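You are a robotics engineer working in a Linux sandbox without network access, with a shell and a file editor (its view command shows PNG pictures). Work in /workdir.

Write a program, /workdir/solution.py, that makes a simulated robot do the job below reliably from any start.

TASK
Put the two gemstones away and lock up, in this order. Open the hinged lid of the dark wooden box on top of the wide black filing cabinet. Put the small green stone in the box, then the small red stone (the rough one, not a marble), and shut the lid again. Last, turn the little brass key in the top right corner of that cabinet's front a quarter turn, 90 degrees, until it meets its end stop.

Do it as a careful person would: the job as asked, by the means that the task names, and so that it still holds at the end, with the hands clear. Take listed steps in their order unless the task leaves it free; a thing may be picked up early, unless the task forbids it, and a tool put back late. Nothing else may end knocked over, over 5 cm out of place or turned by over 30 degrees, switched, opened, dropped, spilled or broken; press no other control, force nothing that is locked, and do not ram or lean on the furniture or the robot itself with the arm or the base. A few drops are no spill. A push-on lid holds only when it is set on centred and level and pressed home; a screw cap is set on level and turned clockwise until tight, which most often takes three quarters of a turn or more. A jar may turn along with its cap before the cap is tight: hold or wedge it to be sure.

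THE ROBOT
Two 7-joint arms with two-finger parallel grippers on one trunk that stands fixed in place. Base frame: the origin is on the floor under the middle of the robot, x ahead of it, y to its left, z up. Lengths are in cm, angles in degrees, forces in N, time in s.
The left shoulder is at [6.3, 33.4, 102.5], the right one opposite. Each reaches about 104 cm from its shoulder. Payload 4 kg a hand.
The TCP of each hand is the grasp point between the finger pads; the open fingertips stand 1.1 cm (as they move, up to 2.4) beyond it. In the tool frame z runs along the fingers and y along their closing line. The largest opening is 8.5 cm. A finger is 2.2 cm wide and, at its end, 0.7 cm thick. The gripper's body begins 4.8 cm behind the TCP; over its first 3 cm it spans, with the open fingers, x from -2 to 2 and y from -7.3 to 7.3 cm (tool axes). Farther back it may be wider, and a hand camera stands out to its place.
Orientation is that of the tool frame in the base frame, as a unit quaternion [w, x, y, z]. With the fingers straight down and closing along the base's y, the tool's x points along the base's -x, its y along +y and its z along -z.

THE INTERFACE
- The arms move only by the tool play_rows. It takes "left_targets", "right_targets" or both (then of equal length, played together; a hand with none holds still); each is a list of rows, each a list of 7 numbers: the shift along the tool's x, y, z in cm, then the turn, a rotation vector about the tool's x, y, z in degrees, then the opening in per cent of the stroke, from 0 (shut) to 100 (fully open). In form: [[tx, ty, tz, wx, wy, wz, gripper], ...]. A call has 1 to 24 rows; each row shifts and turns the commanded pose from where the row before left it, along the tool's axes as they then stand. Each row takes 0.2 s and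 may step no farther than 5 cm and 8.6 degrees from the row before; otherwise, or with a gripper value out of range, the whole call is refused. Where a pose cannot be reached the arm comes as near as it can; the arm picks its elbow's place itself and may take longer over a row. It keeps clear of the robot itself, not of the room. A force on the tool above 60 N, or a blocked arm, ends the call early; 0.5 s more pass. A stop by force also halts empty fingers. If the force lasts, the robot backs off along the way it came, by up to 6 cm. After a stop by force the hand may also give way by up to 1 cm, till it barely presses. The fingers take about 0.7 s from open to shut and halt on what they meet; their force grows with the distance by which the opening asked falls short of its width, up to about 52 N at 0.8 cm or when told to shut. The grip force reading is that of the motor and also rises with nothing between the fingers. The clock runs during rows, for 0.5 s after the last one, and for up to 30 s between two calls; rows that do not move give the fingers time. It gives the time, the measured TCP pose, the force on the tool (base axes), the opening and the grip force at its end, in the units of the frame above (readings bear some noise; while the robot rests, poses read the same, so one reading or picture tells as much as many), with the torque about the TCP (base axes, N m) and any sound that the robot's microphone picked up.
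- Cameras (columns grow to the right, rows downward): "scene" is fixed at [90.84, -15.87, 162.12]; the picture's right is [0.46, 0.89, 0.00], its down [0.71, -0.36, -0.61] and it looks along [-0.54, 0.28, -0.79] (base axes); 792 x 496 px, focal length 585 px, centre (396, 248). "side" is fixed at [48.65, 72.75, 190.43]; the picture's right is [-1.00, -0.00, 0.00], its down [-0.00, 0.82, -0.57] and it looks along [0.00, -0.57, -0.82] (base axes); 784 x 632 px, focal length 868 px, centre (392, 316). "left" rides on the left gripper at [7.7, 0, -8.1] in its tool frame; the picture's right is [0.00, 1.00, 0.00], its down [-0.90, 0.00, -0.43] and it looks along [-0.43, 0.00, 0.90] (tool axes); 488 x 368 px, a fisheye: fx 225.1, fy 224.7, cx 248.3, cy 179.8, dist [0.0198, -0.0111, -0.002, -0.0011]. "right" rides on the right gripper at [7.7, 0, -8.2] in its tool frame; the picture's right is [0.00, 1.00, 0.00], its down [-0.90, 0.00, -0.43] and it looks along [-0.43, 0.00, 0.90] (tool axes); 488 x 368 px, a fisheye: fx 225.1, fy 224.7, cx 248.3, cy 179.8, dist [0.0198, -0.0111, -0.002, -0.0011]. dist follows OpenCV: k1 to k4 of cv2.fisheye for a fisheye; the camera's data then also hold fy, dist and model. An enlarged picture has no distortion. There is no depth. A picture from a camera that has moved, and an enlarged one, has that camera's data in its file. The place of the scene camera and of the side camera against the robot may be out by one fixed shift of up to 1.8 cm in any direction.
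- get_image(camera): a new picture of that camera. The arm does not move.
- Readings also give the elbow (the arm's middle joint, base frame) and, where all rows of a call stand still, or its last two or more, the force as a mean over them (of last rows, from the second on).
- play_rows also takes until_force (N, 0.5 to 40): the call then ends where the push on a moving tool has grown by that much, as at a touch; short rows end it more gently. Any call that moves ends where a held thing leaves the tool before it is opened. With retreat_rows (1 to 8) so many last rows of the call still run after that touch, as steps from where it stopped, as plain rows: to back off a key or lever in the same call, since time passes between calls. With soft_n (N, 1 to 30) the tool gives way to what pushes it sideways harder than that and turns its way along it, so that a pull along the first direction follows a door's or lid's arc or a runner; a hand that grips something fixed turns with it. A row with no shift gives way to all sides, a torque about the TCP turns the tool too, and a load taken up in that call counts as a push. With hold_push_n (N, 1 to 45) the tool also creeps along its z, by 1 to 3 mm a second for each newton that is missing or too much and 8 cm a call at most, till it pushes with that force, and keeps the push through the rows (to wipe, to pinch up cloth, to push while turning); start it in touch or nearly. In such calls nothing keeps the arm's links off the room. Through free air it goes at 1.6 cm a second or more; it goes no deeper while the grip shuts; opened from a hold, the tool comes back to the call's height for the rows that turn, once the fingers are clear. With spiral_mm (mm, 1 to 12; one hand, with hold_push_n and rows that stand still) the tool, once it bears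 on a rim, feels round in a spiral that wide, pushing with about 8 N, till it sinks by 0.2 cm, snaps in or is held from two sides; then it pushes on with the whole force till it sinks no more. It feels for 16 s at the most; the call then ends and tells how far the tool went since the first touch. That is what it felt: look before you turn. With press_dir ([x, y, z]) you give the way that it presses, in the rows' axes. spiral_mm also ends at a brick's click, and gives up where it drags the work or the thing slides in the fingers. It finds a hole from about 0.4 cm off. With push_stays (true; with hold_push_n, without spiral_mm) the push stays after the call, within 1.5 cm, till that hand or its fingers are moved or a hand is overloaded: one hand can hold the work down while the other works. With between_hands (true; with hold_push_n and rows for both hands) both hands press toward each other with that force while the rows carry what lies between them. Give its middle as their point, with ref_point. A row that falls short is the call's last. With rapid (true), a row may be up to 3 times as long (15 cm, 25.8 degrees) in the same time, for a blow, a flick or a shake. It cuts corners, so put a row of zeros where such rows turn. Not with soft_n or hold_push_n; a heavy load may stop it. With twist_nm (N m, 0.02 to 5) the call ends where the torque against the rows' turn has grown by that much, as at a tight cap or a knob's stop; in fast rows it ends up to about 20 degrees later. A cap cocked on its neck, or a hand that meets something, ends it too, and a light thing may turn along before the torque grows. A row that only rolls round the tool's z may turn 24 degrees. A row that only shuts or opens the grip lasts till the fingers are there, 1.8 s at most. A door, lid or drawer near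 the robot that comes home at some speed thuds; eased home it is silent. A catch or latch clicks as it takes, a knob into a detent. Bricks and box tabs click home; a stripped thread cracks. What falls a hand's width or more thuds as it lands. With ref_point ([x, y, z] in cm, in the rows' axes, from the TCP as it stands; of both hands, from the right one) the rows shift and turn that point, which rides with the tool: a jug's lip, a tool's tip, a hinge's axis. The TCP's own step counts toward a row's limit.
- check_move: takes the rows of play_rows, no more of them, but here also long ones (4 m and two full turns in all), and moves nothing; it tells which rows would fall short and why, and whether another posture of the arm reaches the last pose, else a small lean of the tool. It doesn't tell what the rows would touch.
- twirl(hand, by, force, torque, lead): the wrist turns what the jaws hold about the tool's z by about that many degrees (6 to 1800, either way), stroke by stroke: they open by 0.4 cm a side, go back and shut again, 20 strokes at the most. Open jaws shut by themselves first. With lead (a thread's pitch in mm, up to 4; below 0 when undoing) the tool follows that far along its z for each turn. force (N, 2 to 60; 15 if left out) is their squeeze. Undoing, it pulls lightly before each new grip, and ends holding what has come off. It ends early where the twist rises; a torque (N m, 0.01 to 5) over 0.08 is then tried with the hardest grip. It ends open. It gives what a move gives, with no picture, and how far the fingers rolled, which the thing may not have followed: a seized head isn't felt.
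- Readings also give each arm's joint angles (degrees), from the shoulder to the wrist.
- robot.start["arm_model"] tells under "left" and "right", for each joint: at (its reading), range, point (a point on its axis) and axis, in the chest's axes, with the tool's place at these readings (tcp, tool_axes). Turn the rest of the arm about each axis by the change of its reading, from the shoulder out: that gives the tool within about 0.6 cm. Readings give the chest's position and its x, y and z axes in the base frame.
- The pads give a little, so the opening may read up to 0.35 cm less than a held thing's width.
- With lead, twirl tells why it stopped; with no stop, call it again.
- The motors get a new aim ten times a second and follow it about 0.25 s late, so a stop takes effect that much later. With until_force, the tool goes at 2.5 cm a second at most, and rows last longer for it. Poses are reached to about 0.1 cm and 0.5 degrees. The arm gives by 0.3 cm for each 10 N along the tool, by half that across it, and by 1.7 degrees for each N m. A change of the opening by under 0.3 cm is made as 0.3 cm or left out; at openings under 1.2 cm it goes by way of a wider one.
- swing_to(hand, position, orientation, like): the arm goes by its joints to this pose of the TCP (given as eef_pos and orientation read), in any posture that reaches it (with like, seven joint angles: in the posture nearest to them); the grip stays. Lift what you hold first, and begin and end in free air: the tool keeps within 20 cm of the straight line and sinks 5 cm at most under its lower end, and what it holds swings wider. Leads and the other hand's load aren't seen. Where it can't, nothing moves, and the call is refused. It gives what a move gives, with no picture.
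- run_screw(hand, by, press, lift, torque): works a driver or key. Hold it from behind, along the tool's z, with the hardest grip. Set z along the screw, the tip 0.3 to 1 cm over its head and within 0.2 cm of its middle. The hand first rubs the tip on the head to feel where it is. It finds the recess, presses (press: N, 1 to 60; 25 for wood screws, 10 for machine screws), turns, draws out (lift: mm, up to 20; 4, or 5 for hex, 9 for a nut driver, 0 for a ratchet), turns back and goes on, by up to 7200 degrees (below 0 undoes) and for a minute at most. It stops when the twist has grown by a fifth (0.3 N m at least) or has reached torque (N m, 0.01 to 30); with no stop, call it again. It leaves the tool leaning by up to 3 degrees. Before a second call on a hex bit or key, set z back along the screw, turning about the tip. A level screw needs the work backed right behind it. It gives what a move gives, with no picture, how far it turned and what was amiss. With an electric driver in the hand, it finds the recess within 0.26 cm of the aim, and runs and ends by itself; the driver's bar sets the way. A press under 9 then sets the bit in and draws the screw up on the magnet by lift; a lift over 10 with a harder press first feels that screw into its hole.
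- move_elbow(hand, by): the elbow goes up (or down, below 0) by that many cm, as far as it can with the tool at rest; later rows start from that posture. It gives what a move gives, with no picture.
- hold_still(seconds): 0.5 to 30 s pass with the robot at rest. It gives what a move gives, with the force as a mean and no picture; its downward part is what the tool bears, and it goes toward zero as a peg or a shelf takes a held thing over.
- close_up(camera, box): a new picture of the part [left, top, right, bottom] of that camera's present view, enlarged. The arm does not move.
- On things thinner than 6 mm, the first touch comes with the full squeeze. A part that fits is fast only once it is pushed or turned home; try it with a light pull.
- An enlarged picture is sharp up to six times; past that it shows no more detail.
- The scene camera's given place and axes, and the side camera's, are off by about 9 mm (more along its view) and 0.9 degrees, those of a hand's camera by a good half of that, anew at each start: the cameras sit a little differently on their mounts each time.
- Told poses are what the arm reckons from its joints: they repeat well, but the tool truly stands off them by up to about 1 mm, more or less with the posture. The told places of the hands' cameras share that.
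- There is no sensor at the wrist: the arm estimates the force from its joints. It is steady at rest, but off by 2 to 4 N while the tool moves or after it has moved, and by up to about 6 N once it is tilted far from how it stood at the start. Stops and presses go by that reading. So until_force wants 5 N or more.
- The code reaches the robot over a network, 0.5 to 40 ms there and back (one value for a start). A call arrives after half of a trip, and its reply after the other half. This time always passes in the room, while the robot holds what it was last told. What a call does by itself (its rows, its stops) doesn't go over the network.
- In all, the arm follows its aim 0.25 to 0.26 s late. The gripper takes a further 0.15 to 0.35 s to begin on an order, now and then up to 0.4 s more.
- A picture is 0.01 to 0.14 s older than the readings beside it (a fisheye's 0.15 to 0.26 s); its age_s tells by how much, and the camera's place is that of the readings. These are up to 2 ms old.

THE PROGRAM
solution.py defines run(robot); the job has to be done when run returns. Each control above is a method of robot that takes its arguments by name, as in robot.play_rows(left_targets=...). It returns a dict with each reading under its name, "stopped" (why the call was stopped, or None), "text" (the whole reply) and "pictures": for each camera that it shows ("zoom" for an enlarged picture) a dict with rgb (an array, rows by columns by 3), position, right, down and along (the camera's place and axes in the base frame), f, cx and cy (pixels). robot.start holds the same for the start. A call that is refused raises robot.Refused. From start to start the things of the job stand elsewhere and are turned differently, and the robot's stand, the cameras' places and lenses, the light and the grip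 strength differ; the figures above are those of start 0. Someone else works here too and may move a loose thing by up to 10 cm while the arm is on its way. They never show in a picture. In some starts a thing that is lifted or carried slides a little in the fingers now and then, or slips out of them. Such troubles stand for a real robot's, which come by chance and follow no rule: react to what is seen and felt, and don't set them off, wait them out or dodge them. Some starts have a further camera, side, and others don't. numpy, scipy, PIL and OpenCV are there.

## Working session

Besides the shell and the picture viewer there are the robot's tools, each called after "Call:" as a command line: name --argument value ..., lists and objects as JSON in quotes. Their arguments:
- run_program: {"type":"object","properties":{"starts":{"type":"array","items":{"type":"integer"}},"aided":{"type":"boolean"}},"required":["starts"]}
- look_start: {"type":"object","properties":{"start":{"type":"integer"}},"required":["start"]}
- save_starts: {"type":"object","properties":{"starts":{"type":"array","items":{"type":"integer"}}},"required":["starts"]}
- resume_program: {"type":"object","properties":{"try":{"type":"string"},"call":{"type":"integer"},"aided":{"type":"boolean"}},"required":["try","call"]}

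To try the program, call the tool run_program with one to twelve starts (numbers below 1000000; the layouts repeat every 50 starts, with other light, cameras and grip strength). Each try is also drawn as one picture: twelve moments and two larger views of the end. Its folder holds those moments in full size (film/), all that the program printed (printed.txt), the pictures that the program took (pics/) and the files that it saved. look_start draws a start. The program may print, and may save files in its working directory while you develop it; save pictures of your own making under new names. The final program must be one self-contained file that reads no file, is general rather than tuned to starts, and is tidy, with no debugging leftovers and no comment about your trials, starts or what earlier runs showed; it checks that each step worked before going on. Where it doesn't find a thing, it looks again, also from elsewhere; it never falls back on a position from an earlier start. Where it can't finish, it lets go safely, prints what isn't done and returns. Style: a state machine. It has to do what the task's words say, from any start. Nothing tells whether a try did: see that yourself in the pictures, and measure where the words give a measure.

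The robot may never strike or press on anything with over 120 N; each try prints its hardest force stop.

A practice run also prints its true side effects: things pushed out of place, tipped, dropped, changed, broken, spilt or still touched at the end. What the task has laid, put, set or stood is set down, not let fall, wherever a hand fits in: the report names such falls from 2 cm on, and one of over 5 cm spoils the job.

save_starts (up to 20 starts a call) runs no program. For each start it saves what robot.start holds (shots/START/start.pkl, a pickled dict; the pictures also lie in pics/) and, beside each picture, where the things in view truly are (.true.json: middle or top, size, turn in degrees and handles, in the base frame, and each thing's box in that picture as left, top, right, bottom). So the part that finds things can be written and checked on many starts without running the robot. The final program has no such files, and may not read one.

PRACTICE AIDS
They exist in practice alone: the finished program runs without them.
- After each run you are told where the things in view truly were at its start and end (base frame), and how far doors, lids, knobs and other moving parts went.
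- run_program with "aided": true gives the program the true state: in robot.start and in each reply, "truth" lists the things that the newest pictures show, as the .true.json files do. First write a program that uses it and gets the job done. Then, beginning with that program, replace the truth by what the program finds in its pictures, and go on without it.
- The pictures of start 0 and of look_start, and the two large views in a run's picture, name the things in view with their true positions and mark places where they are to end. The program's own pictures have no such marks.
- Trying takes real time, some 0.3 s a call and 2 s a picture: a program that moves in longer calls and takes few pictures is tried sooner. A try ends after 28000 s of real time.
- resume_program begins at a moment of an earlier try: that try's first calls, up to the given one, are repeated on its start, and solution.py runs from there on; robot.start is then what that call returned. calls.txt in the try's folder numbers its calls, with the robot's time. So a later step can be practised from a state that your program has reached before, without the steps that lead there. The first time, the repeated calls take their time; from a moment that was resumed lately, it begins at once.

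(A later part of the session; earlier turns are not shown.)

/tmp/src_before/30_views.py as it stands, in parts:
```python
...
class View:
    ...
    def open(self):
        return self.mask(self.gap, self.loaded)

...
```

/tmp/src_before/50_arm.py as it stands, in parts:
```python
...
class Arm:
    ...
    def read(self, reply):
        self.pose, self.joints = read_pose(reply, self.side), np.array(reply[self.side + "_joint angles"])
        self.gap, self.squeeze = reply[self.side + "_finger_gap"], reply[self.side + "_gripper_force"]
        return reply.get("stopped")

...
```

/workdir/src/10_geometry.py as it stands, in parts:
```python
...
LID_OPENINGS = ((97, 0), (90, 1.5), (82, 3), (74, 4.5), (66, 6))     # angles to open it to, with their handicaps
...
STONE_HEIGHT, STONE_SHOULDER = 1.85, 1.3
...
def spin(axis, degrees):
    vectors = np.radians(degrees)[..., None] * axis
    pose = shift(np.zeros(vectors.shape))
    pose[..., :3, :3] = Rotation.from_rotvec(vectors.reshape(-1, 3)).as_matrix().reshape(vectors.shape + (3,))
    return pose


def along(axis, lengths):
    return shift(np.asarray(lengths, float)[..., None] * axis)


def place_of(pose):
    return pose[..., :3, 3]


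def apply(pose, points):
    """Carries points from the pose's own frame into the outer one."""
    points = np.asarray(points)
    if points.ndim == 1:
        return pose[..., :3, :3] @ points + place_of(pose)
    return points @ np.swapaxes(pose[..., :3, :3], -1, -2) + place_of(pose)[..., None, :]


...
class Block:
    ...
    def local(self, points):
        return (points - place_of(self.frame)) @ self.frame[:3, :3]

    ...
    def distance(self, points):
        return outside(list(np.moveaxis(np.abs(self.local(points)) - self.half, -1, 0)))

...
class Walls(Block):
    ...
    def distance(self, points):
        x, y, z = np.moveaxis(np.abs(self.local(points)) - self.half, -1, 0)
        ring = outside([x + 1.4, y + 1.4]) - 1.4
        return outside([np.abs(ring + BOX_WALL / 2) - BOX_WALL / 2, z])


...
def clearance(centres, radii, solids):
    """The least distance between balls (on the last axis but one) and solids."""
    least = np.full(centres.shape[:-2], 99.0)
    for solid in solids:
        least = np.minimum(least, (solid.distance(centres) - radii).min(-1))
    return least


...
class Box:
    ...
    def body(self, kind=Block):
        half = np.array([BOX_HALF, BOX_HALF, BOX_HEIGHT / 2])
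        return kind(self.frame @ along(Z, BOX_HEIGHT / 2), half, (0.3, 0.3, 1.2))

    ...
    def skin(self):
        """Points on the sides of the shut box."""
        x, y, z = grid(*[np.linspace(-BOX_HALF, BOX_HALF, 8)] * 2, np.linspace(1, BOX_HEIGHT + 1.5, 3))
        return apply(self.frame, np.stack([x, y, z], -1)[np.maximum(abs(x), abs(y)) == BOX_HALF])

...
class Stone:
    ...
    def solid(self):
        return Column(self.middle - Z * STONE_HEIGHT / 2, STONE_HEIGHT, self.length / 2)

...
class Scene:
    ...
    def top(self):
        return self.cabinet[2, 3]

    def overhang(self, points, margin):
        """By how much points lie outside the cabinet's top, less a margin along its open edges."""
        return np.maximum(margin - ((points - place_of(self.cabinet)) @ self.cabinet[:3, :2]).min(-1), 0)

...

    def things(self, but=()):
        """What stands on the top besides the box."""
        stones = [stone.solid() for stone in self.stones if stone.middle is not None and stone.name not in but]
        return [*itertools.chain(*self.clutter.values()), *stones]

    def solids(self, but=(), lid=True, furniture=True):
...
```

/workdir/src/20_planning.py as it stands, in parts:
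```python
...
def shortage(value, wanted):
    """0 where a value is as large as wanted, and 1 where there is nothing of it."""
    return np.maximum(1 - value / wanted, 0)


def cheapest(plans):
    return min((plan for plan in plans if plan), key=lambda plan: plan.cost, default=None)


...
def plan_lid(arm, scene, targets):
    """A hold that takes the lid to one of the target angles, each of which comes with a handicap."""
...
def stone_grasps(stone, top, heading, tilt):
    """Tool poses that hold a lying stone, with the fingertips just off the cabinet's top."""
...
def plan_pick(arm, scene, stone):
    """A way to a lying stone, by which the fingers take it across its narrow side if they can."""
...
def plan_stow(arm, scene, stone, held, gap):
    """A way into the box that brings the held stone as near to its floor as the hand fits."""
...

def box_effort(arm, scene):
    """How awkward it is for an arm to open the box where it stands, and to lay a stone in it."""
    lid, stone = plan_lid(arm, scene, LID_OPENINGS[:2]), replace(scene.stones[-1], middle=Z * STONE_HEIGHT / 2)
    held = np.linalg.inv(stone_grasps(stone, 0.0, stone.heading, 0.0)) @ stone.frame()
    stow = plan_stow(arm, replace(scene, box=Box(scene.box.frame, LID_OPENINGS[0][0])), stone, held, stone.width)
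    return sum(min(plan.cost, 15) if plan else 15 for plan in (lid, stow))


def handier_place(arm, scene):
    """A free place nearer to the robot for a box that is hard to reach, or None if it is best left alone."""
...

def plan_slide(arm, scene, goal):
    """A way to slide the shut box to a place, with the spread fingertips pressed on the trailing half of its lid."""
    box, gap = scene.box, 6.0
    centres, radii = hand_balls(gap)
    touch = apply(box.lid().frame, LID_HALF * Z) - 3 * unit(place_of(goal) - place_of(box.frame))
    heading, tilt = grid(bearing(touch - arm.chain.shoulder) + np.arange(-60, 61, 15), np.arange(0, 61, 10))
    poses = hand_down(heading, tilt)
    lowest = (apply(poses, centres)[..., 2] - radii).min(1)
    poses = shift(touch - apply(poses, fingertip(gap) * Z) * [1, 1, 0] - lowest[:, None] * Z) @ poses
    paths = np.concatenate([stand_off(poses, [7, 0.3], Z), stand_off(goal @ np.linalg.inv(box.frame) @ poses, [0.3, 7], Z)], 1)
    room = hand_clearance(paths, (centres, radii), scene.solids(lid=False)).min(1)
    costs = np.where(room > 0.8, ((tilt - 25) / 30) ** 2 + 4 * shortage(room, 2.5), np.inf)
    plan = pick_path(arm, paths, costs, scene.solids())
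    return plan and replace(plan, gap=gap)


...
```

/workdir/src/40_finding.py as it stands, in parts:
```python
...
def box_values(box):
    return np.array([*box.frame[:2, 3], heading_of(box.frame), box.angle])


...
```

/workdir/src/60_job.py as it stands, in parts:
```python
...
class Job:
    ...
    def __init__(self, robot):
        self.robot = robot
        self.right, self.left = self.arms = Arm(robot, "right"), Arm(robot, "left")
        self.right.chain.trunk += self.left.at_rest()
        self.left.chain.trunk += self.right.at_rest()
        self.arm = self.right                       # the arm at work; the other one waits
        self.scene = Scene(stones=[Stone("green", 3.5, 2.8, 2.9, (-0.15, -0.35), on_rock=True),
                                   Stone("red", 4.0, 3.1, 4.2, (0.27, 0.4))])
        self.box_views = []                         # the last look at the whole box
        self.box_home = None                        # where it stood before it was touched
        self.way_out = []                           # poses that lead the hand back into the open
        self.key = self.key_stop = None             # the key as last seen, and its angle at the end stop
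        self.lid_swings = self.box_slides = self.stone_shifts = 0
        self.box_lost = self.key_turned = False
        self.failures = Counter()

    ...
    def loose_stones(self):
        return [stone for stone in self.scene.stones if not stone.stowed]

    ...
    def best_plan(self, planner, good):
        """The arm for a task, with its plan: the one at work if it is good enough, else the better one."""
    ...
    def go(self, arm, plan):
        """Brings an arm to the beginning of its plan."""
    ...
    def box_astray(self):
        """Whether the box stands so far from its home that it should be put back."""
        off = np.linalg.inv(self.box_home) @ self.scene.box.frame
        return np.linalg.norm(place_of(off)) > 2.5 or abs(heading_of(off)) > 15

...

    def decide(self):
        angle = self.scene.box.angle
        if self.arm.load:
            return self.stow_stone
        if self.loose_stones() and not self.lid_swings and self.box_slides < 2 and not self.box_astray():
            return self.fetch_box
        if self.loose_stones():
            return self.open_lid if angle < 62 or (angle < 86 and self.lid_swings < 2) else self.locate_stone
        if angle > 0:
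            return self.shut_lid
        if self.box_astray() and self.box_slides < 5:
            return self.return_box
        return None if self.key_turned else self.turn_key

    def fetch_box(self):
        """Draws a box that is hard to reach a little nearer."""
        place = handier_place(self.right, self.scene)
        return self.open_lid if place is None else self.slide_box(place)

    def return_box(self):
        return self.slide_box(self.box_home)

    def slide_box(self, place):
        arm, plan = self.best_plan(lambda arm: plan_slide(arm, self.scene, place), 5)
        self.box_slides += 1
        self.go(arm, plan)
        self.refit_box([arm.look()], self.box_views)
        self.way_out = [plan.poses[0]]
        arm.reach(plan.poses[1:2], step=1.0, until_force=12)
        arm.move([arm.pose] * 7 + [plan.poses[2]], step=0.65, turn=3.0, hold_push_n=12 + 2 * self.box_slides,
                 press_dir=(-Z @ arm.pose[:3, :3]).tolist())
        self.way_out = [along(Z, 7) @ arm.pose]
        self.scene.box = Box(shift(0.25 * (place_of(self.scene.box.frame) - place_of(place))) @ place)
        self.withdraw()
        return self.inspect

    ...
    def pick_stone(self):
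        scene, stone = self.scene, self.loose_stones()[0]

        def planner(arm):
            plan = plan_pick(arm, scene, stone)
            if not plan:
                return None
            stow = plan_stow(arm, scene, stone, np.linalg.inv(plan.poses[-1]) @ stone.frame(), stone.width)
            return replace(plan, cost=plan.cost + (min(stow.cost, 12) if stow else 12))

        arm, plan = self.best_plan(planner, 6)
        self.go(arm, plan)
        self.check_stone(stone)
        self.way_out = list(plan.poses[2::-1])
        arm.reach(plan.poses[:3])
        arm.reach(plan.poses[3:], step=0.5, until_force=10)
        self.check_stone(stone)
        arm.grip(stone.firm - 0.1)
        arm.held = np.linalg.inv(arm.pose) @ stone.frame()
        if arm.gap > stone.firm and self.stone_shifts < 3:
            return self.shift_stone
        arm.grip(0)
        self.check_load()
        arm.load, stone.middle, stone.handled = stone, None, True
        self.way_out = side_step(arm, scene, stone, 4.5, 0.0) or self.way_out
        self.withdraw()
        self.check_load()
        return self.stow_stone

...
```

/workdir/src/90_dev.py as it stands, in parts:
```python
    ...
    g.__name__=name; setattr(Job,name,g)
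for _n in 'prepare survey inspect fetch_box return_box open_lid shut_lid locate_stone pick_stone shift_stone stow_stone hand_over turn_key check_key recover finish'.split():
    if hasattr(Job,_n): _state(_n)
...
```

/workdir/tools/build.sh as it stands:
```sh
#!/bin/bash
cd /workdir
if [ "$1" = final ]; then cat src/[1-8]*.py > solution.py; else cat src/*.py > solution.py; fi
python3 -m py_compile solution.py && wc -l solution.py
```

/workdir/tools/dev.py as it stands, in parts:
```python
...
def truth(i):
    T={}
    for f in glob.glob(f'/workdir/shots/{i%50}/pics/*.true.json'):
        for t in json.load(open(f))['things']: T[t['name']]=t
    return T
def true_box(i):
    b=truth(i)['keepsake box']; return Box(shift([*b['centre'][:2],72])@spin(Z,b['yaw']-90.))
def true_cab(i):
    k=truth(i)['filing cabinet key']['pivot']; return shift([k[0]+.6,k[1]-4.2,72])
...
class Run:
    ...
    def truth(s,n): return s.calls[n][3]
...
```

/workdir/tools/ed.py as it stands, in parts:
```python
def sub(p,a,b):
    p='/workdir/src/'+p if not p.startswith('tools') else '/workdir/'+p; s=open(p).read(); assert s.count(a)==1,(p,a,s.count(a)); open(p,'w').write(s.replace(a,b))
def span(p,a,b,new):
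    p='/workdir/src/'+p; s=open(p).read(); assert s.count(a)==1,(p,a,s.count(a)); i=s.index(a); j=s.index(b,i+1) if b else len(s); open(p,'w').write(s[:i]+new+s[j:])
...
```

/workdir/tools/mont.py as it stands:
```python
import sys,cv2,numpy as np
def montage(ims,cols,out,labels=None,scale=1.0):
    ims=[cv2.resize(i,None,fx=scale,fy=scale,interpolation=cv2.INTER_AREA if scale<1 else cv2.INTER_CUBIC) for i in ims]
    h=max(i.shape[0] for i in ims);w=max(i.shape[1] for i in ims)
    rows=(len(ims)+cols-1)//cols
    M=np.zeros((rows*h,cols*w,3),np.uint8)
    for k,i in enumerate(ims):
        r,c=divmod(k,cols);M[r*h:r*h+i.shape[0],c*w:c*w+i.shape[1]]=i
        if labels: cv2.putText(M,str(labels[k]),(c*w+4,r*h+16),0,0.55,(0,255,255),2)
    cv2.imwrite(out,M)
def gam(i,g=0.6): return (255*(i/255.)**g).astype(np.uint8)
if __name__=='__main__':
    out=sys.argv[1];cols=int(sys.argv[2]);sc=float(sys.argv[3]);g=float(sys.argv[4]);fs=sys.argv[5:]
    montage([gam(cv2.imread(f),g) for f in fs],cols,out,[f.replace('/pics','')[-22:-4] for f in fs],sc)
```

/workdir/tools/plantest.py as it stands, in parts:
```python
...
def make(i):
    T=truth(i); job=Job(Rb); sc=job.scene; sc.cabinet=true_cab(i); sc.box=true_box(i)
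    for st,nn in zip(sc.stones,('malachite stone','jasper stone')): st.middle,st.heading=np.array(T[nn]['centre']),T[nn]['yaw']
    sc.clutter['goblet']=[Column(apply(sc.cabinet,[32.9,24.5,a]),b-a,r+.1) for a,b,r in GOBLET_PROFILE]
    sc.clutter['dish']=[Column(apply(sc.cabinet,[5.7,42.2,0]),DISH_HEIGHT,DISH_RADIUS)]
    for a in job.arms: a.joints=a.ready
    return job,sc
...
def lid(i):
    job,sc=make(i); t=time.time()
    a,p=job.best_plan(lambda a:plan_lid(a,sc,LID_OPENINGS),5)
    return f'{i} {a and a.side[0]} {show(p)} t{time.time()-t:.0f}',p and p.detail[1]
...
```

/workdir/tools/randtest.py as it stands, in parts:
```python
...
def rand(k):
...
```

```bash
cd /workdir && cat tools/lg.sh; grep -n "TROUBLE\|LOCATE\|PICK\|STOW\|RECOVER" runs/019_start52/log.txt; awk '/LOCATE_STONE/{c++} c>=1' runs/019_start52/log.txt | grep -v plan_transit | cut -c1-200 | head -120
```

```text
#!/bin/bash
# lg.sh RUN from to : compact log
grep -v -E "plan_look|plan_transit|find_goblet|find_dish|\.swing|calibrate|find_cabinet" /workdir/runs/$1/log.txt | sed -e 's/  */ /g' -e 's/\[ /[/g' -e 's/; the commanded pose.*heard/ heard/' -e 's/; the commanded pose is now the measured one//' | cut -c1-210 | sed -n "$2,$3p"
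62:  83.6 #56 LOCATE_STONE
69:  90.3 #60 PICK_STONE
86: 110.2 #72 LOCATE_STONE
94: 119.3 #77 PICK_STONE
107: 132.5 #88 STOW_STONE
128: 158.9 #105 LOCATE_STONE
134: 164.3 #108 PICK_STONE
147: 186.0 #120 TROUBLE the stone is not in the fingers
148: 186.0 #120 RECOVER
159: 199.0 #128 LOCATE_STONE
165: 206.2 #131 PICK_STONE
178: 219.4 #142 STOW_STONE
264: 358.4 #221 RECOVER
  83.6 #56 LOCATE_STONE
  83.6 #56   plan_look r  Plan c2.7 gap0.0 237 q[34. 38. -5. 81.  5. 51. -9.] 0.1s 
  87.4 #57   .swing r [ 53.  -2. 100.] dq 0 
  89.3 #58   .swing r [53.  2. 91.] dq 1 
  90.3 #60   find_stone  [13] [57.24  4.81 72.92] green true [57.2, 4.6, 72.9] 2.0 0.0s 
  90.3 #60   measure_stone  [14] ([57.15  4.9  72.92], 12.00) green true [57.2, 4.6, 72.9] 2.0 0.0s 
  90.3 #60 PICK_STONE
  90.3 #60   plan_pick r  Plan c7.8 gap5.5 ((92.0), (-10)) q[40. 63. -5. 41. 12. 83. 47.] green 0.3s 
  90.3 #60   plan_stow r  Plan c0.6 gap2.8 0.046428420586612076 q[23. 36. -8. 87.  5. 45. 11.] green 0.6s 
  90.3 #60   plan_pick l  Plan c8.0 gap5.5 ((272.0), (10)) q[ 13.  46. -16.  81.   3.  50.  62.] green 0.4s 
  90.3 #60   plan_stow l  Plan c1.0 gap2.8 0.051062685292304094 q[ 25.  42. -19.  79.  17.  42.  -6.] green 0.6s 
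  95.8 #61   .swing r [57.  7. 84.] dq 0 
  97.1 #62   .rows r 1 g65 F [-0.5, 0.2, -0.4] T [-0.2, -0.02, 0.07] gap 5.48 0.0 
  98.1 #64   find_stone  [15] [57.24  4.81 72.92] green true [57.2, 4.6, 72.9] 2.0 0.0s 
  99.4 #65   .rows r 4 g65 F [-0.2, 0.7, 0.3] T [-0.05, -0.13, 0.19] gap 5.48 0.0 
 101.5 #66   .rows r 8 g65 F [0.3, 1.1, -0.3] T [-0.15, 0.13, 0.18] gap 5.48 0.0 
 102.5 #68   find_stone  [16] [57.24  4.81 72.92] green true [57.2, 4.6, 72.9] 2.0 0.0s 
 103.9 #69   .rows r 1 g33 F [0.5, 1.6, -0.2] T [-0.25, 0.08, 0.17] gap 3.4 26.4 
 103.9 #69 SHIFT_STONE
 107.4 #70   .rows r 10 g33 F [0.1, 1.1, -0.9] T [-0.24, 0.08, 0.18] gap 3.4 25.6 
 108.7 #71   .rows r 1 g50 F [0.3, 1.1, -0.1] T [-0.23, 0.02, 0.12] gap 4.24 0.0 
 110.2 #72   .rows r 4 g50 F [0.2, 1.3, 0.8] T [-0.17, 0.1, 0.05] gap 4.24 0.0 
 110.2 #72 LOCATE_STONE
 110.2 #72   plan_look r  Plan c2.4 gap0.0 89 q[ 43.  56. -12.  50.  12.  72. -46.] 0.1s 
 113.4 #73   .swing r [57. 13. 85.] dq 1 
 116.5 #74   .swing r [52. 15. 87.] dq 1 
 118.3 #75   .rows r 1 g100 F [-0.8, 0.3, -1.6] T [-0.04, 0.04, -0.07] gap 8.53 0.1 
 119.3 #77   find_stone  [17] [59.23 10.81 72.92] green true [59.2, 10.7, 72.9] 3.0 0.0s 
 119.3 #77   measure_stone  [18] ([59.17 10.83 72.92], 10.00) green true [59.2, 10.7, 72.9] 3.0 0.0s 
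 119.3 #77 PICK_STONE
 119.3 #77   plan_pick r  Plan c0.2 gap5.0 ((10.0), (0)) q[ 36.  65. -12.  36.  11.  79. -33.] green 0.3s 
 119.3 #77   plan_stow r  Plan c1.1 gap2.8 0.05618302813198551 q[ 42.  41.   5.  79.  25.  56. -91.] green 0.6s 
 121.6 #78   .swing r [59. 11. 84.] dq 0 
 123.1 #79   .rows r 1 g59 F [-0.7, -0.1, 0.1] T [-0.04, -0.1, 0.11] gap 5.04 0.0 
 124.1 #81   find_stone  [19] [59.48 10.81 72.92] green true [59.2, 10.7, 72.9] 3.0 0.0s 
 125.3 #82   .rows r 3 g59 F [-0.1, 0.9, -1.1] T [0.03, 0.05, 0.03] gap 5.04 0.1 
 127.0 #83   .rows r 6 g59 F [-0.5, 0.6, -1.4] T [-0.01, -0.23, 0.17] gap 5.04 0.0 
 128.0 #85   find_stone  [20] [59.48 10.81 72.92] green true [59.2, 10.7, 72.9] 3.0 0.0s 
 129.3 #86   .rows r 1 g33 F [-0.6, 0.6, -1.5] T [-0.02, -0.23, 0.17] gap 2.83 0.1 
 130.6 #87   .rows r 1 g0 F [-0.6, 0.6, -1.3] T [0.01, -0.23, 0.16] gap 2.56 52.6 
 132.5 #88   .rows r 6 g0 F [-0.5, 0.2, -0.8] T [0.02, -0.34, 0.07] gap 2.56 53.1 
 132.5 #88 STOW_STONE
 132.5 #88   plan_stow r  Plan c1.1 gap2.6 0.14116136814510277 q[  35.   43.   -8.   76.   32.   62. -100.] green 0.6s 
 136.7 #89   .swing r [62. 10. 83.] dq 0 
 138.3 #90   .swing r [66.  8. 85.] dq 0 
 140.0 #91   .swing r [65.  3. 87.] dq 1 
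 141.8 #92   .swing r [62. -3. 89.] dq 1 
 143.2 #93   .swing r [58. -5. 90.] dq 1 
 144.2 #96   track_box  [21] Box true[57.1 -5.3 91.9 97. ] err[0.  0.2 0.4 1.1] tab[-0.04 -0.11  0.09] 2.0s score [0.73 0.76]
 147.5 #97   .rows r 4 g0 F [0.3, 2.6, 0.1] T [-0.24, 0.27, 0.02] gap 2.56 52.6 
 151.5 #98   .rows r 16 g0 F [0.6, 0.4, -0.4] T [0.08, 0.16, 0.07] gap 2.56 52.8 stopped in row 16 (right hand): the force on the tool changed by as much as was asked; the commanded pose now lies on t
 152.6 #99   .rows r 1 g41 F [0.8, 0.2, -0.3] T [0.11, 0.16, 0.11] gap 3.44 0.1 
 154.5 #100   .rows r 7 g41 F [0.1, 1.8, -0.7] T [-0.29, -0.06, -0.08] gap 3.44 0.0 
 154.5 #100 INSPECT
 154.5 #100   plan_look r  Plan c2.7 gap0.0 2 q[ 40.  39.  -1.  59.  18.  77. -74.] 0.1s 
 156.6 #101   .swing r [ 58.  -1. 102.] dq 0 
 157.9 #102   .rows r 1 g100 F [0.3, 1.7, -1.2] T [-0.19, 0.03, -0.06] gap 8.53 0.1 
 158.9 #105   track_box  [22] Box true[57.1 -5.3 91.9 97. ] err[ 0.2  0.1 -0.1  0.6] tab[-0.01 -0.14  0.11] 2.0s score [0.96]
 158.9 #105   find_stowed  [23] [60.22 -7.27 73.67] green true [59.9, -7.4, 73.8] -55.0 0.0s 
 158.9 #105   find_stowed  [24] None red true [69.3, -1.7, 72.9] 0.0 0.0s 
 158.9 #105 LOCATE_STONE
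 158.9 #105   plan_look r  Plan c2.7 gap0.0 227 q[ 32.  53.  -3.  50.   9.  70. -43.] 0.1s 
 163.3 #106   .swing r [64.  2. 90.] dq 0 
 164.3 #108   find_stone  [25] [69.5  -1.42 72.92] red true [69.3, -1.7, 72.9] 0.0 0.0s 
 164.3 #108   measure_stone  [26] ([69.41 -1.54 72.92], 0.00) red true [69.3, -1.7, 72.9] 0.0 0.0s 
 164.3 #108 PICK_STONE
 164.3 #108   plan_pick r  Plan c1.4 gap5.5 ((180.0), (0)) q[ 22.  71. -24.  24.  23.  87. 148.] red 0.4s 
 164.3 #108   plan_stow r  Plan c0.6 gap3.1 0.004713233098126903 q[ 21.  46. -10.  66.   4.  69. 107.] red 0.7s 
 169.1 #109   .swing r [63.  1. 97.] dq 0 
 173.6 #110   .swing r [66. -3. 99.] dq 1 
 177.3 #111   .swing r [69. -2. 84.] dq 1 
 178.4 #112   .rows r 1 g65 F [-0.9, 0.5, -1.1] T [-0.12, -0.08, 0.07] gap 5.52 0.1 
 179.4 #114   find_stone  [27] [69.   -1.67 72.92] red true [69.3, -1.7, 72.9] 0.0 0.0s 
 180.5 #115   .rows r 3 g65 F [-0.3, 1.0, -0.1] T [-0.1, 0.02, -0.07] gap 5.52 0.2 
 182.6 #116   .rows r 8 g65 F [-0.3, 1.3, 0.3] T [-0.18, -0.12, 0.03] gap 5.52 0.1 
 184.7 #119   .rows r 1 g48 F [-0.2, 1.4, 0.3] T [-0.19, -0.11, 0.02] gap 4.12 0.0 
 186.0 #120   .rows r 1 g0 F [-0.3, 1.3, 0.3] T [-0.18, -0.11, 0.02] gap 0.0 30.0 
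 186.0 #120 TROUBLE the stone is not in the fingers
 186.0 #120 RECOVER
 188.2 #122   .rows r 1 g12 F [-0.3, 1.3, 0.2] T [-0.19, -0.11, 0.03] gap 1.01 0.1 
 189.4 #123   .rows r 4 g12 F [-0.7, 0.6, -1.1] T [0.12, -0.07, -0.2] gap 1.01 0.1 
 189.4 #123 INSPECT
 189.4 #123   plan_look r  Plan c3.3 gap0.0 14 q[ 16.  37. -25.  58.  12.  82.  26.] 0.1s 
 196.5 #124   .swing r [ 57.  -4. 105.] dq 0 
 198.0 #125   .rows r 1 g100 F [-0.3, 0.5, -1.0] T [-0.09, -0.04, -0.01] gap 8.53 0.0 
 199.0 #128   track_box  [28] Box true[57.1 -5.3 91.9 97. ] err[-0.   0.3  0.2  1. ] tab[-0.04 -0.04 -0.03] 1.8s score [1.04]
 199.0 #128   find_stowed  [29] [59.86 -6.92 73.67] green true [59.9, -7.4, 73.8] -55.0 0.0s 
 199.0 #128   find_stowed  [30] None red true [74.0, -7.8, 72.9] -8.0 0.0s 
 199.0 #128 LOCATE_STONE
 199.0 #128   plan_look r  Plan c2.8 gap0.0 227 q[ 30.  53.  -9.  51.  13.  71. -45.] 0.1s 
 205.2 #129   .swing r [64.  2. 90.] dq 1 
 206.2 #131   find_stone  [31] [74.01 -7.42 72.92] red true [74.0, -7.8, 72.9] -8.0 0.0s 
 206.2 #131   measure_stone  [32] ([74.1  -7.65 72.93], 168.00) red true [74.0, -7.8, 72.9] -8.0 0.0s 
 206.2 #131 PICK_STONE
 206.2 #131   plan_pick r  Plan c0.2 gap5.5 ((348.0), (10)) q[ 21.  61.  -8.  46.  14.  66. -41.] red 0.2s 
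 206.2 #131   plan_stow r  Plan c0.6 gap3.1 0.024833878602035907 q[ 23.  46.  -8.  65.   2.  71. 103.] red 0.7s 
 208.5 #132   .swing r [72. -7. 84.] dq 2 
 209.8 #133   .rows r 1 g65 F [0.8, 0.6, -1.4] T [0.03, 0.03, -0.05] gap 5.52 0.1 
 210.8 #135   find_stone  [33] [74.26 -7.67 72.92] red true [74.0, -7.8, 72.9] -8.0 0.0s 
 212.3 #136   .rows r 5 g65 F [-0.4, 0.7, -1.0] T [-0.02, 0.05, -0.08] gap 5.52 0.0 
 214.0 #137   .rows r 6 g65 F [-0.6, 0.0, -1.7] T [0.01, -0.06, 0.07] gap 5.52 0.1 
 215.0 #139   find_stone  [34] [74.51 -7.92 72.92] red true [74.0, -7.8, 72.9] -8.0 0.0s 
 216.2 #140   .rows r 1 g48 F [-0.6, 0.1, -1.6] T [-0.05, -0.09, 0.03] gap 4.12 0.0 
 217.5 #141   .rows r 1 g0 F [-0.6, 0.1, -1.6] T [-0.05, -0.08, 0.02] gap 3.13 52.2 
 219.4 #142   .rows r 6 g0 F [-1.1, 0.2, -1.8] T [-0.13, -0.05, 0.07] gap 3.13 53.2 
 219.4 #142 STOW_STONE
 219.4 #142   plan_stow r  Plan c0.6 gap3.1 0.035866384049053165 q[ 20.  51. -13.  56.   3.  81.  15.] red 0.7s 
 223.5 #143   .swing r [70. -2. 85.] dq 1 
 224.9 #144   .swing r [68. -1. 87.] dq 1 
 226.8 #145   .swing r [60. -3. 90.] dq 0 
 228.0 #146   .swing r [57. -5. 90.] dq 1 
 229.0 #149   track_box  [35] Box true[57.1 -5.3 91.9 97. ] err[-0.   0.2  0.1  0.7] tab[-0.02 -0.02  0.02] 1.8s score [0.79 0.96]
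 232.3 #150   .rows r 5 g0 F [-1.5, -0.9, -0.6] T [0.26, -0.3, 0.08] gap 3.13 52.3 
 236.2 #151   .rows r 17 g0 F [-1.8, -1.0, 5.1] T [0.03, 0.05, 0.19] gap 3.13 52.5 
 237.7 #152   .rows r 1 g47 F [-0.7, -0.2, -0.6] T [0.04, 0.01, 0.2] gap 4.07 0.0 
 239.6 #153   .rows r 7 g47 F [-0.6, -0.1, -1.2] T [0.03, -0.1, 0.01] gap 4.07 0.0 
 239.6 #153 INSPECT
 239.6 #153   plan_look r  Plan c2.8 gap0.0 0 q[ 27.  39. -11.  57.  10.  82. -43.] 0.1s 
 243.6 #154   .swing r [ 56.  -3. 102.] dq 0 
 245.1 #155   .rows r 1 g100 F [-1.2, 1.0, -1.4] T [-0.04, -0.22, 0.1] gap 8.53 0.1 
```

```bash
cd /workdir && cat tools/randtest.py; cat tools/ed.py; sed -n 1,60p tools/plantest.py
```

```text
exec(open('/workdir/tools/plantest.py').read().split("if __name__")[0])
def rand(k):
    rng=np.random.default_rng(1000+k); job,sc=make(0)
    while True:
        i=int(rng.integers(40)); cab=true_cab(int(rng.integers(40)))
        rel=apply(np.linalg.inv(true_cab(i)),place_of(true_box(i).frame))+np.r_[rng.uniform(-3,3),rng.uniform(0,1.5),0]
        sc.cabinet=cab; sc.box=Box(cab@shift(rel)@spin(Z,rng.uniform(-180,180)))
        sc.clutter['goblet']=[Column(apply(cab,[32.9,24.5,a]),b-a,r+.1) for a,b,r in GOBLET_PROFILE]
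        sc.clutter['dish']=[Column(apply(cab,[5.7,42.2,0]),DISH_HEIGHT,DISH_RADIUS)]
        if rel[0]>5 and place_of(sc.box.frame)[0]<92 and min(clearance(Box(sc.box.frame,a).lid().corners(),0.,sc.clutter['goblet']) for a in (0,100))>1 and clearance(sc.box.skin(),0.,sc.clutter['goblet'])>1.5: break
    pts=[]
    for st in sc.stones:
        while True:
            r=np.array([rng.uniform(1.5,30),rng.uniform(3,39),.92]); p=apply(cab,r)
            if sc.box.body().distance(p)>3 and np.hypot(*(r[:2]-[32.9,24.5]))>9 and np.hypot(*(r[:2]-[5.7,42.2]))>7 and all(np.linalg.norm(p-q)>6 for q in pts): break
        pts.append(p); st.middle,st.heading=p,rng.uniform(0,360)
    return job,sc
def test(k):
    job,sc=rand(k); bad=[]; t=time.time(); home=box_values(sc.box)
    place=handier_place(job.right,sc)
    if place is not None:
        if not job.best_plan(lambda a:plan_slide(a,sc,place),5)[1]: bad.append('noslide')
        sc.box=Box(place)
    a,p=job.best_plan(lambda a:plan_lid(a,sc,LID_OPENINGS),5)
    if not p: return k,['nolid',home.round()]
    if p.cost>7: bad.append(f'lid c{p.cost:.0f} to{p.detail[1]}')
    sc.box=Box(sc.box.frame,float(p.detail[1]))
    for st in sc.stones:
        best=None
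        for a in job.arms:
            p=plan_pick(a,sc,st)
            if not p: continue
            q=plan_stow(a,sc,st,np.linalg.inv(p.poses[-1])@st.frame(),st.width); c=p.cost+(min(q.cost,12) if q else 12)
            if not best or c<best[0]: best=c,a,p,q
            if c<6: break
        rel=apply(np.linalg.inv(sc.cabinet),st.middle)
        where=f'rel{rel[:2].round()} inbox{sc.box.body().local(st.middle)[:2].round()} gob{np.hypot(*(rel[:2]-[32.9,24.5])):.0f}'
        if not best: bad.append(f'nopick {st.name} {where}')
        elif best[2].cost>9: bad.append(f'hardpick {st.name} c{best[2].cost:.0f} {where}')
        elif not best[3] or best[3].detail>1.8: bad.append(f'handover {st.name} {best[1].side}')
        st.middle=None
    a,p=job.best_plan(lambda a:plan_lid(a,sc,[(0,0)]),5)
    if not p: bad.append('noshut')
    return k,bad
if __name__=='__main__':
    import multiprocessing as mp
    for k,b in mp.Pool(2).imap(test,eval(sys.argv[1])):
        if b: print(k,*b,flush=True)
def sub(p,a,b):
    p='/workdir/src/'+p if not p.startswith('tools') else '/workdir/'+p; s=open(p).read(); assert s.count(a)==1,(p,a,s.count(a)); open(p,'w').write(s.replace(a,b))
def span(p,a,b,new):
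    p='/workdir/src/'+p; s=open(p).read(); assert s.count(a)==1,(p,a,s.count(a)); i=s.index(a); j=s.index(b,i+1) if b else len(s); open(p,'w').write(s[:i]+new+s[j:])
G,P,V,F,A,J,D='10_geometry.py 20_planning.py 30_views.py 40_finding.py 50_arm.py 60_job.py 90_dev.py'.split()
exec(open('/workdir/tools/dev.py').read())
for kv in os.environ.get('SET','').split(): exec(kv)
class Rb: start=pickle.load(open('/workdir/shots/0/start.pkl','rb'))
def make(i):
    T=truth(i); job=Job(Rb); sc=job.scene; sc.cabinet=true_cab(i); sc.box=true_box(i)
    for st,nn in zip(sc.stones,('malachite stone','jasper stone')): st.middle,st.heading=np.array(T[nn]['centre']),T[nn]['yaw']
    sc.clutter['goblet']=[Column(apply(sc.cabinet,[32.9,24.5,a]),b-a,r+.1) for a,b,r in GOBLET_PROFILE]
    sc.clutter['dish']=[Column(apply(sc.cabinet,[5.7,42.2,0]),DISH_HEIGHT,DISH_RADIUS)]
    for a in job.arms: a.joints=a.ready
    return job,sc
def show(p):
    if not p: return None
    d,tg=p.detail
    return f"c{p.cost:.1f} to{tg} "+(f"PINCH r{d.roll:.0f} l{d.lean} p{np.array(d.pitches)} b{d.bite}" if isinstance(d,Pinch) else f"FORK r{d.roll:.0f} y{d.yaw}")
def lid(i):
    job,sc=make(i); t=time.time()
    a,p=job.best_plan(lambda a:plan_lid(a,sc,LID_OPENINGS),5)
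    return f'{i} {a and a.side[0]} {show(p)} t{time.time()-t:.0f}',p and p.detail[1]
def rest(i):
    job,sc=make(i); t=time.time(); sc.box.angle=float(os.environ.get('ANGLE',97)); out=[]
    for st in sc.stones:
        r=[]
        for a in job.arms:
            p=plan_pick(a,sc,st)
            if not p: r.append(a.side[0]+':-'); q=None; continue
            held=np.linalg.inv(p.poses[-1])@st.frame()
            q=plan_stow(a,sc,st,held,st.breadth(p.detail[0]+90))
            r.append(f"{a.side[0]}:c{p.cost:.1f} t{p.detail[1]} k{(p.detail[0]-st.heading+90)%180-90:.0f} "+(f"s{q.cost:.1f} lift{q.detail:.1f}" if q else 's-'))
            if q and p.cost+q.cost<6: break
        if q: st.middle=apply(q.poses[-1],place_of(held))
        out.append(' '.join(r))
    return f"{i} {' || '.join(out)} t{time.time()-t:.0f}",0
if __name__=='__main__':
    import multiprocessing as mp
    for l,_ in mp.Pool(2).imap(globals()[sys.argv[1]],[int(x) for x in sys.argv[2:]] or range(40)): print(l,flush=True)
```

```bash
cd /workdir && export OMP_NUM_THREADS=1 OPENBLAS_NUM_THREADS=1 && cat > tools/nopick.py <<'EOF'
exec(open('/workdir/tools/randtest.py').read().split("def test(k)")[0])
def test(k):
    job,sc=rand(k); out=[]
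    place=handier_place(job.right,sc); home=sc.box
    if place is not None: sc.box=Box(place)
    for st in sc.stones:
        r=[]
        for b in (Box(sc.box.frame,97.),Box(sc.box.frame,70.),Box(sc.box.frame,0.),home):
            ps=[plan_pick(a,replace(sc,box=b),st) for a in job.arms]
            r.append('/'.join(f'{p.cost:.0f}' if p else '-' for p in ps))
        rel=apply(np.linalg.inv(sc.cabinet),st.middle)
        if r[0]=='-/-' or min(float(x) for x in r[0].split('/') if x!='-')>9:
            out.append(f'{st.name} {r} rel{rel[:2].round()} abs{st.middle[:2].round()} inbox{sc.box.body().local(st.middle)[:2].round()} box{box_values(sc.box).round()} gob{np.hypot(*(rel[:2]-[32.9,24.5])):.0f} fetched{place is not None}')
        st.middle=None
    return k,out
if __name__=='__main__':
    import multiprocessing as mp
    for k,b in mp.Pool(2).imap(test,eval(sys.argv[1])):
        if b: print(k,*b,flush=True)
EOF
time python3 tools/nopick.py "[21,29,47,57,81,83,84]"
python3 - <<'EOF'
exec(open('/workdir/tools/dev.py').read())
import itertools
rows=[]
for i in range(40):
    T=truth(i); cab=true_cab(i); b=true_box(i)
    for nn in ('malachite stone','jasper stone'):
        p=np.array(T[nn]['centre']); rel=apply(np.linalg.inv(cab),p)
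        rows.append((i,nn[:3],*rel[:2].round(),*p[:2].round(),round(float(b.body().distance(p)),1),*b.body().local(p)[:2].round(),round(float(np.hypot(*(rel[:2]-[32.9,24.5]))))))
rows.sort(key=lambda r:r[6])
for r in rows[:14]: print(*r)
print(np.percentile([r[2] for r in rows],[0,25,50,75,90,100]),np.percentile([r[3] for r in rows],[0,25,50,75,90,100]))
EOF
```

```text
21 green ['-/-', '-/-', '-/-', '-/-'] rel[22. 24.] abs[78.  6.] inbox[-12.  -1.] box[  69.   -3. -139.    0.] gob11 fetchedFalse
29 green ['-/-', '-/-', '-/-', '-/-'] rel[25.  8.] abs[ 81. -10.] inbox[-2. 11.] box[  70.   -7. -114.    0.] gob18 fetchedFalse red ['-/-', '-/-', '-/-', '-/-'] rel[26. 17.] abs[82. -1.] inbox[-10.   8.] box[  70.   -7. -114.    0.] gob11 fetchedFalse
47 green ['-/-', '-/-', '-/-', '-/-'] rel[27. 17.] abs[83. -1.] inbox[11. -2.] box[ 78. -11.  70.   0.] gob10 fetchedFalse
57 red ['-/-', '-/-', '-/-', '-/-'] rel[23. 12.] abs[79. -0.] inbox[-9. 10.] box[  66.   -4. -118.    0.] gob16 fetchedFalse
81 green ['-/15', '-/5', '-/4', '-/4'] rel[29. 36.] abs[90. 19.] inbox[-21.   4.] box[  75.    3. -123.    0.] gob13 fetchedFalse red ['-/-', '-/7', '-/4', '-/4'] rel[22. 35.] abs[83. 17.] inbox[-16.  -1.] box[  75.    3. -123.    0.] gob15 fetchedFalse
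83 green ['-/-', '-/16', '-/5', '-/5'] rel[24. 26.] abs[80. 13.] inbox[-16.  -4.] box[  69.    1. -148.    0.] gob9 fetchedFalse
84 green ['-/-', '-/-', '10/-', '10/-'] rel[28.  6.] abs[ 84. -12.] inbox[-15.   6.] box[  69.   -9. -167.    0.] gob19 fetchedFalse red ['-/-', '-/-', '-/-', '-/-'] rel[24. 15.] abs[80. -3.] inbox[-13.  -3.] box[  69.   -9. -167.    0.] gob13 fetchedFalse
2 mal 6.0 22.0 57.0 5.0 3.0 10.0 -0.0 27
10 jas 6.0 8.0 67.0 -4.0 4.7 12.0 -2.0 31
35 jas 23.0 10.0 74.0 -8.0 4.9 3.0 12.0 17
23 jas 6.0 28.0 58.0 10.0 5.1 -11.0 10.0 27
2 jas 18.0 16.0 69.0 -2.0 5.3 3.0 -12.0 17
24 mal 4.0 20.0 60.0 2.0 5.6 -9.0 12.0 30
4 mal 15.0 20.0 71.0 2.0 5.8 -9.0 -12.0 18
17 jas 3.0 22.0 64.0 4.0 6.3 -12.0 11.0 30
29 mal 8.0 22.0 65.0 4.0 6.4 13.0 -5.0 25
33 mal 25.0 12.0 81.0 -5.0 6.6 7.0 14.0 14
22 jas 27.0 13.0 83.0 -4.0 7.0 14.0 -6.0 13
31 jas 16.0 23.0 72.0 5.0 7.1 6.0 -14.0 17
6 mal 1.0 16.0 52.0 3.0 7.2 -14.0 0.0 33
16 jas 17.0 20.0 73.0 7.0 7.5 -2.0 -15.0 16
[ 1.    5.75 10.   18.25 23.   38.  ] [ 3.   20.   28.   33.25 36.   38.  ]
real	0m11.179s
user	0m18.632s
sys	0m1.538s
```

```bash
cd /workdir && export OMP_NUM_THREADS=1 OPENBLAS_NUM_THREADS=1 && cat > tools/nopick2.py <<'EOF'
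exec(open('/workdir/tools/randtest.py').read().split("def test(k)")[0])
def test(k):
    job,sc=rand(k); out=[]
    for way in range(0,360,45):
        r=[]
        for d in (4,7,10,13):
            box=Box(along((sc.cabinet@spin(Z,float(way)))[:3,0],d)@sc.box.frame)
            room=clearance(box.skin(),0.,sc.things())
            if room<1.5 or sc.overhang(place_of(box.frame),4)>sc.overhang(place_of(sc.box.frame),4)+.3: break
            s2=replace(sc,box=Box(box.frame,97.))
            cs=[cheapest(plan_pick(a,s2,st) for a in job.arms) for st in sc.stones]
            r.append(f'{d}:'+'/'.join(f'{p.cost:.0f}' if p else '-' for p in cs))
        out.append(f'\n   way{way} '+' '.join(r))
    return k,out
if __name__=='__main__':
    import multiprocessing as mp
    for k,b in mp.Pool(2).imap(test,eval(sys.argv[1])):
        if b: print(k,*b,flush=True)
EOF
time python3 tools/nopick2.py "[21,29,47,57,81,83,84]"; ls runs/019_start6; grep -il "fell\|fall" runs/*/*.txt | head
```

```text
21 
   way0  
   way45  
   way90  
   way135 4:-/8 7:-/8 10:15/8 
   way180 4:13/5 7:5/2 
   way225 4:7/3 7:2/1 10:2/1 
   way270 4:7/2 7:3/1 10:2/1 
   way315 4:-/2 7:4/1 10:2/1 13:2/1
29 
   way0  
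   way45  
   way90  
   way135 4:3/- 7:3/5 10:3/4 13:3/3 
   way180 4:3/- 7:3/5 10:3/4 
   way225 4:-/7 7:6/5 10:3/2 
   way270  
   way315 
47 
   way0  
   way45  
   way90  
   way135  
   way180 4:12/2 7:12/2 10:8/2 13:6/2 
   way225 4:9/2 
   way270  
   way315 4:12/2
57 
   way0  
   way45  
   way90 4:2/13 7:5/5 
   way135 4:1/7 7:2/3 
   way180 4:1/7 
   way225 4:1/5 7:1/2 
   way270 4:1/6 
   way315 
81 
   way0  
   way45  
   way90 4:-/- 
   way135 4:-/- 7:-/- 
   way180 4:13/7 7:10/3 10:9/1 
   way225 4:9/3 7:5/1 10:4/1 13:4/1 
   way270 4:7/3 7:4/1 10:4/1 13:4/1 
   way315 
83 
   way0 4:-/2 
   way45 4:-/2 
   way90 4:-/2 7:-/3 10:-/7 
   way135 4:-/2 7:16/3 10:14/5 
   way180 4:8/2 7:8/2 
   way225 4:6/2 7:4/2 10:2/2 
   way270 4:6/2 7:3/2 10:2/2 
   way315 4:9/2 7:4/2 10:2/2 13:2/2
84 
   way0  
   way45  
   way90 4:9/- 7:9/- 10:3/- 13:2/7 
   way135 4:9/- 7:8/- 10:5/6 
   way180 4:10/- 7:7/6 
   way225 4:11/7 
   way270 4:-/9 
   way315 4:-/-
calls.txt
film
film.png
log.txt
pics
printed.txt
solution.py
views.pkl
runs/003_start4/printed.txt
real	0m28.935s
user	0m44.306s
sys	0m3.279s
```

```bash
cd /workdir && export OMP_NUM_THREADS=1 OPENBLAS_NUM_THREADS=1 && cp -r src /tmp/src_ctx8 && python3 - <<'EOF'
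exec(open('/workdir/tools/ed.py').read())
sub(G,'''    def things(self, but=()):
        """What stands on the top besides the box."""
        stones = [stone.solid() for stone in self.stones if stone.middle is not None and stone.name not in but]
        return [*itertools.chain(*self.clutter.values()), *stones]
''','''    def lying(self):
        """The stones that are known to lie on the top."""
        return [stone for stone in self.stones if stone.middle is not None and not stone.stowed]

    def things(self, but=()):
        """What stands on the top besides the box."""
        stones = [stone.solid() for stone in self.lying() if stone.name not in but]
        return [*itertools.chain(*self.clutter.values()), *stones]
''')
span(P,'def box_effort(','def plan_slide(','''def box_efforts(arms, scene, frame):
    """How awkward a place is for the box: for opening it and laying a stone in it, and for the stones round it."""
    shut, gaping = (replace(scene, box=Box(frame, angle)) for angle in (0.0, LID_OPENINGS[0][0]))
    sample = replace(scene.stones[-1], middle=Z * STONE_HEIGHT / 2)
    held = np.linalg.inv(stone_grasps(sample, 0.0, sample.heading, 0.0)) @ sample.frame()
    uses = plan_lid(arms[0], shut, LID_OPENINGS[:2]), plan_stow(arms[0], gaping, sample, held, sample.width)
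    picks = [cheapest(plan_pick(arm, gaping, stone) for arm in arms) for stone in scene.lying()]
    return (sum(min(plan.cost, 15) if plan else 15 for plan in uses),
            sum(max(plan.cost - 9, 0) if plan else 30 for plan in picks))


def handier_place(arms, scene):
    """A free place for a box that is hard to reach or that keeps the hands from a stone, or None if it is best
    left alone."""
    frame = scene.box.frame
    using, picking = box_efforts(arms, scene, frame)
    best, least = None, using + picking - 2
    for way in (180.0, 225.0, 135.0, 270.0, 90.0, 315.0)[:6 if picking > 4 else 1]:
        for distance in (4, 6, 8, 10) if least > 5 else ():
            place = along((scene.cabinet @ spin(Z, way))[:3, 0], distance) @ frame
            room = clearance(Box(place).skin(), 0.0, scene.things())
            if room < 1.5 or scene.overhang(place_of(place), 4) > scene.overhang(place_of(frame), 4) + 0.3:
                break
            effort = sum(box_efforts(arms, scene, place)) + distance / 8 + 3 * shortage(room, 5)
            if effort < least:
                best, least = place, effort
    return best


''')
sub(J,'''        self.box_home = None                        # where it stood before it was touched
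''','''        self.box_home = self.box_goal = None        # where it stood before it was touched, and where it is to go
''')
span(J,'    def decide(self):','        arm, plan = self.best_plan(lambda arm: plan_slide','''    def decide(self):
        """Picks the next step by how things stand."""
        angle = self.scene.box.angle
        if self.arm.load:
            return self.stow_stone
        if self.box_goal is not None:
            return self.shut_lid if angle else self.slide_box
        if self.loose_stones() and not self.lid_swings and self.box_slides < 2 and not self.box_astray():
            return self.judge_box
        if self.loose_stones():
            return self.open_lid if angle < 62 or (angle < 86 and self.lid_swings < 2) else self.locate_stone
        if angle:
            return self.shut_lid
        if self.box_astray() and self.box_slides < 8:
            self.box_goal = self.box_home
            return self.slide_box
        return None if self.key_turned else self.turn_key

    def judge_box(self):
        """Has a box that stands awkwardly moved for the time of the job."""
        self.box_goal = handier_place(self.arms, self.scene)
        return self.open_lid if self.box_goal is None else self.slide_box

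    def slide_box(self):
        """Slides the shut box to its goal, with the fingertips pressed on its lid."""
        place, self.box_goal = self.box_goal, None
''')
sub(J,'''        arm, plan = self.best_plan(planner, 6)
        self.go(arm, plan)
''','''        arm, plan = self.best_plan(planner, 6)
        if not plan:
            self.box_goal = handier_place(self.arms, scene)
        self.go(arm, plan)
''')
sub(D,'fetch_box return_box','judge_box slide_box')
sub('tools/randtest.py','handier_place(job.right,sc)','handier_place(job.arms,sc)')
EOF
tools/build.sh; head -20 tools/dev.py | cut -c1-200; cat > tools/placetest.py <<'EOF'
exec(open('/workdir/tools/plantest.py').read().split("if __name__")[0])
def test(i):
    job,sc=make(i); t=time.time()
    for st in sc.stones: st.heading=0.
    e=box_efforts(job.arms,sc,sc.box.frame)
    p=handier_place(job.arms,sc)
    return i,np.round(e,1),None if p is None else (place_of(p)-place_of(sc.box.frame)).round(1),round(time.time()-t)
if __name__=='__main__':
    import multiprocessing as mp
    for r in mp.Pool(2).imap(test,range(40)):
        if r[2] is not None or r[1][1]>0: print(*r,flush=True)
EOF
time python3 tools/placetest.py; time python3 tools/randtest.py "[21,29,47,57,81,83,84]"
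```

```text
2230 solution.py
import sys,time,pickle,json,glob,os
sys.path.insert(0,'/workdir/tools')
for _f in sorted(glob.glob('/workdir/src/[0-8]*.py')): exec(compile(open(_f).read(),_f,'exec'))
from mont import montage,gam
np.set_printoptions(precision=2,suppress=True,linewidth=200)
def truth(i):
    T={}
    for f in glob.glob(f'/workdir/shots/{i%50}/pics/*.true.json'):
        for t in json.load(open(f))['things']: T[t['name']]=t
    return T
def true_box(i):
    b=truth(i)['keepsake box']; return Box(shift([*b['centre'][:2],72])@spin(Z,b['yaw']-90.))
def true_cab(i):
    k=truth(i)['filing cabinet key']['pivot']; return shift([k[0]+.6,k[1]-4.2,72])
def meta(i):
    out={}
    for x in pickle.load(open(f'/workdir/runs/008_start{i}/meta.pkl','rb')):
        T=shift(x['pose'][0]); T[:3,:3]=x['pose'][1]; out[x['tag'],x['hand']]=(x['pic'],T,x['gap'])
    return out
SETS=(0,52,103,64,118,69,78,132)
3 [15.7  0. ] [-8.  0.  0.] 19
5 [16.4  0. ] [-10.   0.   0.] 15
14 [30  0] [-10.   0.   0.] 20
18 [11.1  0. ] [-6.  0.  0.] 12
26 [8.7 0. ] [-8.  0.  0.] 14
81 hardpick green c10 rel[29. 36.] inbox[-25.  10.] gob13
real	1m52.038s
user	3m33.295s
sys	0m7.614s

real	0m34.246s
user	0m59.645s
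sys	0m3.093s
```

```bash
cd /workdir && cat > tools/exp_hem.py <<'EOF'

# ---- experiment: the red stone counts as unreachable after the green one is in, till the box has gone sideways
_pp=plan_pick; HOME=[]
def plan_pick(arm,scene,stone):
    if stone.name=='red' and scene.stones[0].stowed:
        if not HOME: HOME.append(place_of(scene.box.frame))
        if abs((place_of(scene.box.frame)-HOME[0])[1])<3.3: return None
    return _pp(arm,scene,stone)
EOF
tools/build.sh && cat tools/exp_hem.py >> solution.py
```

```text
2230 solution.py
```

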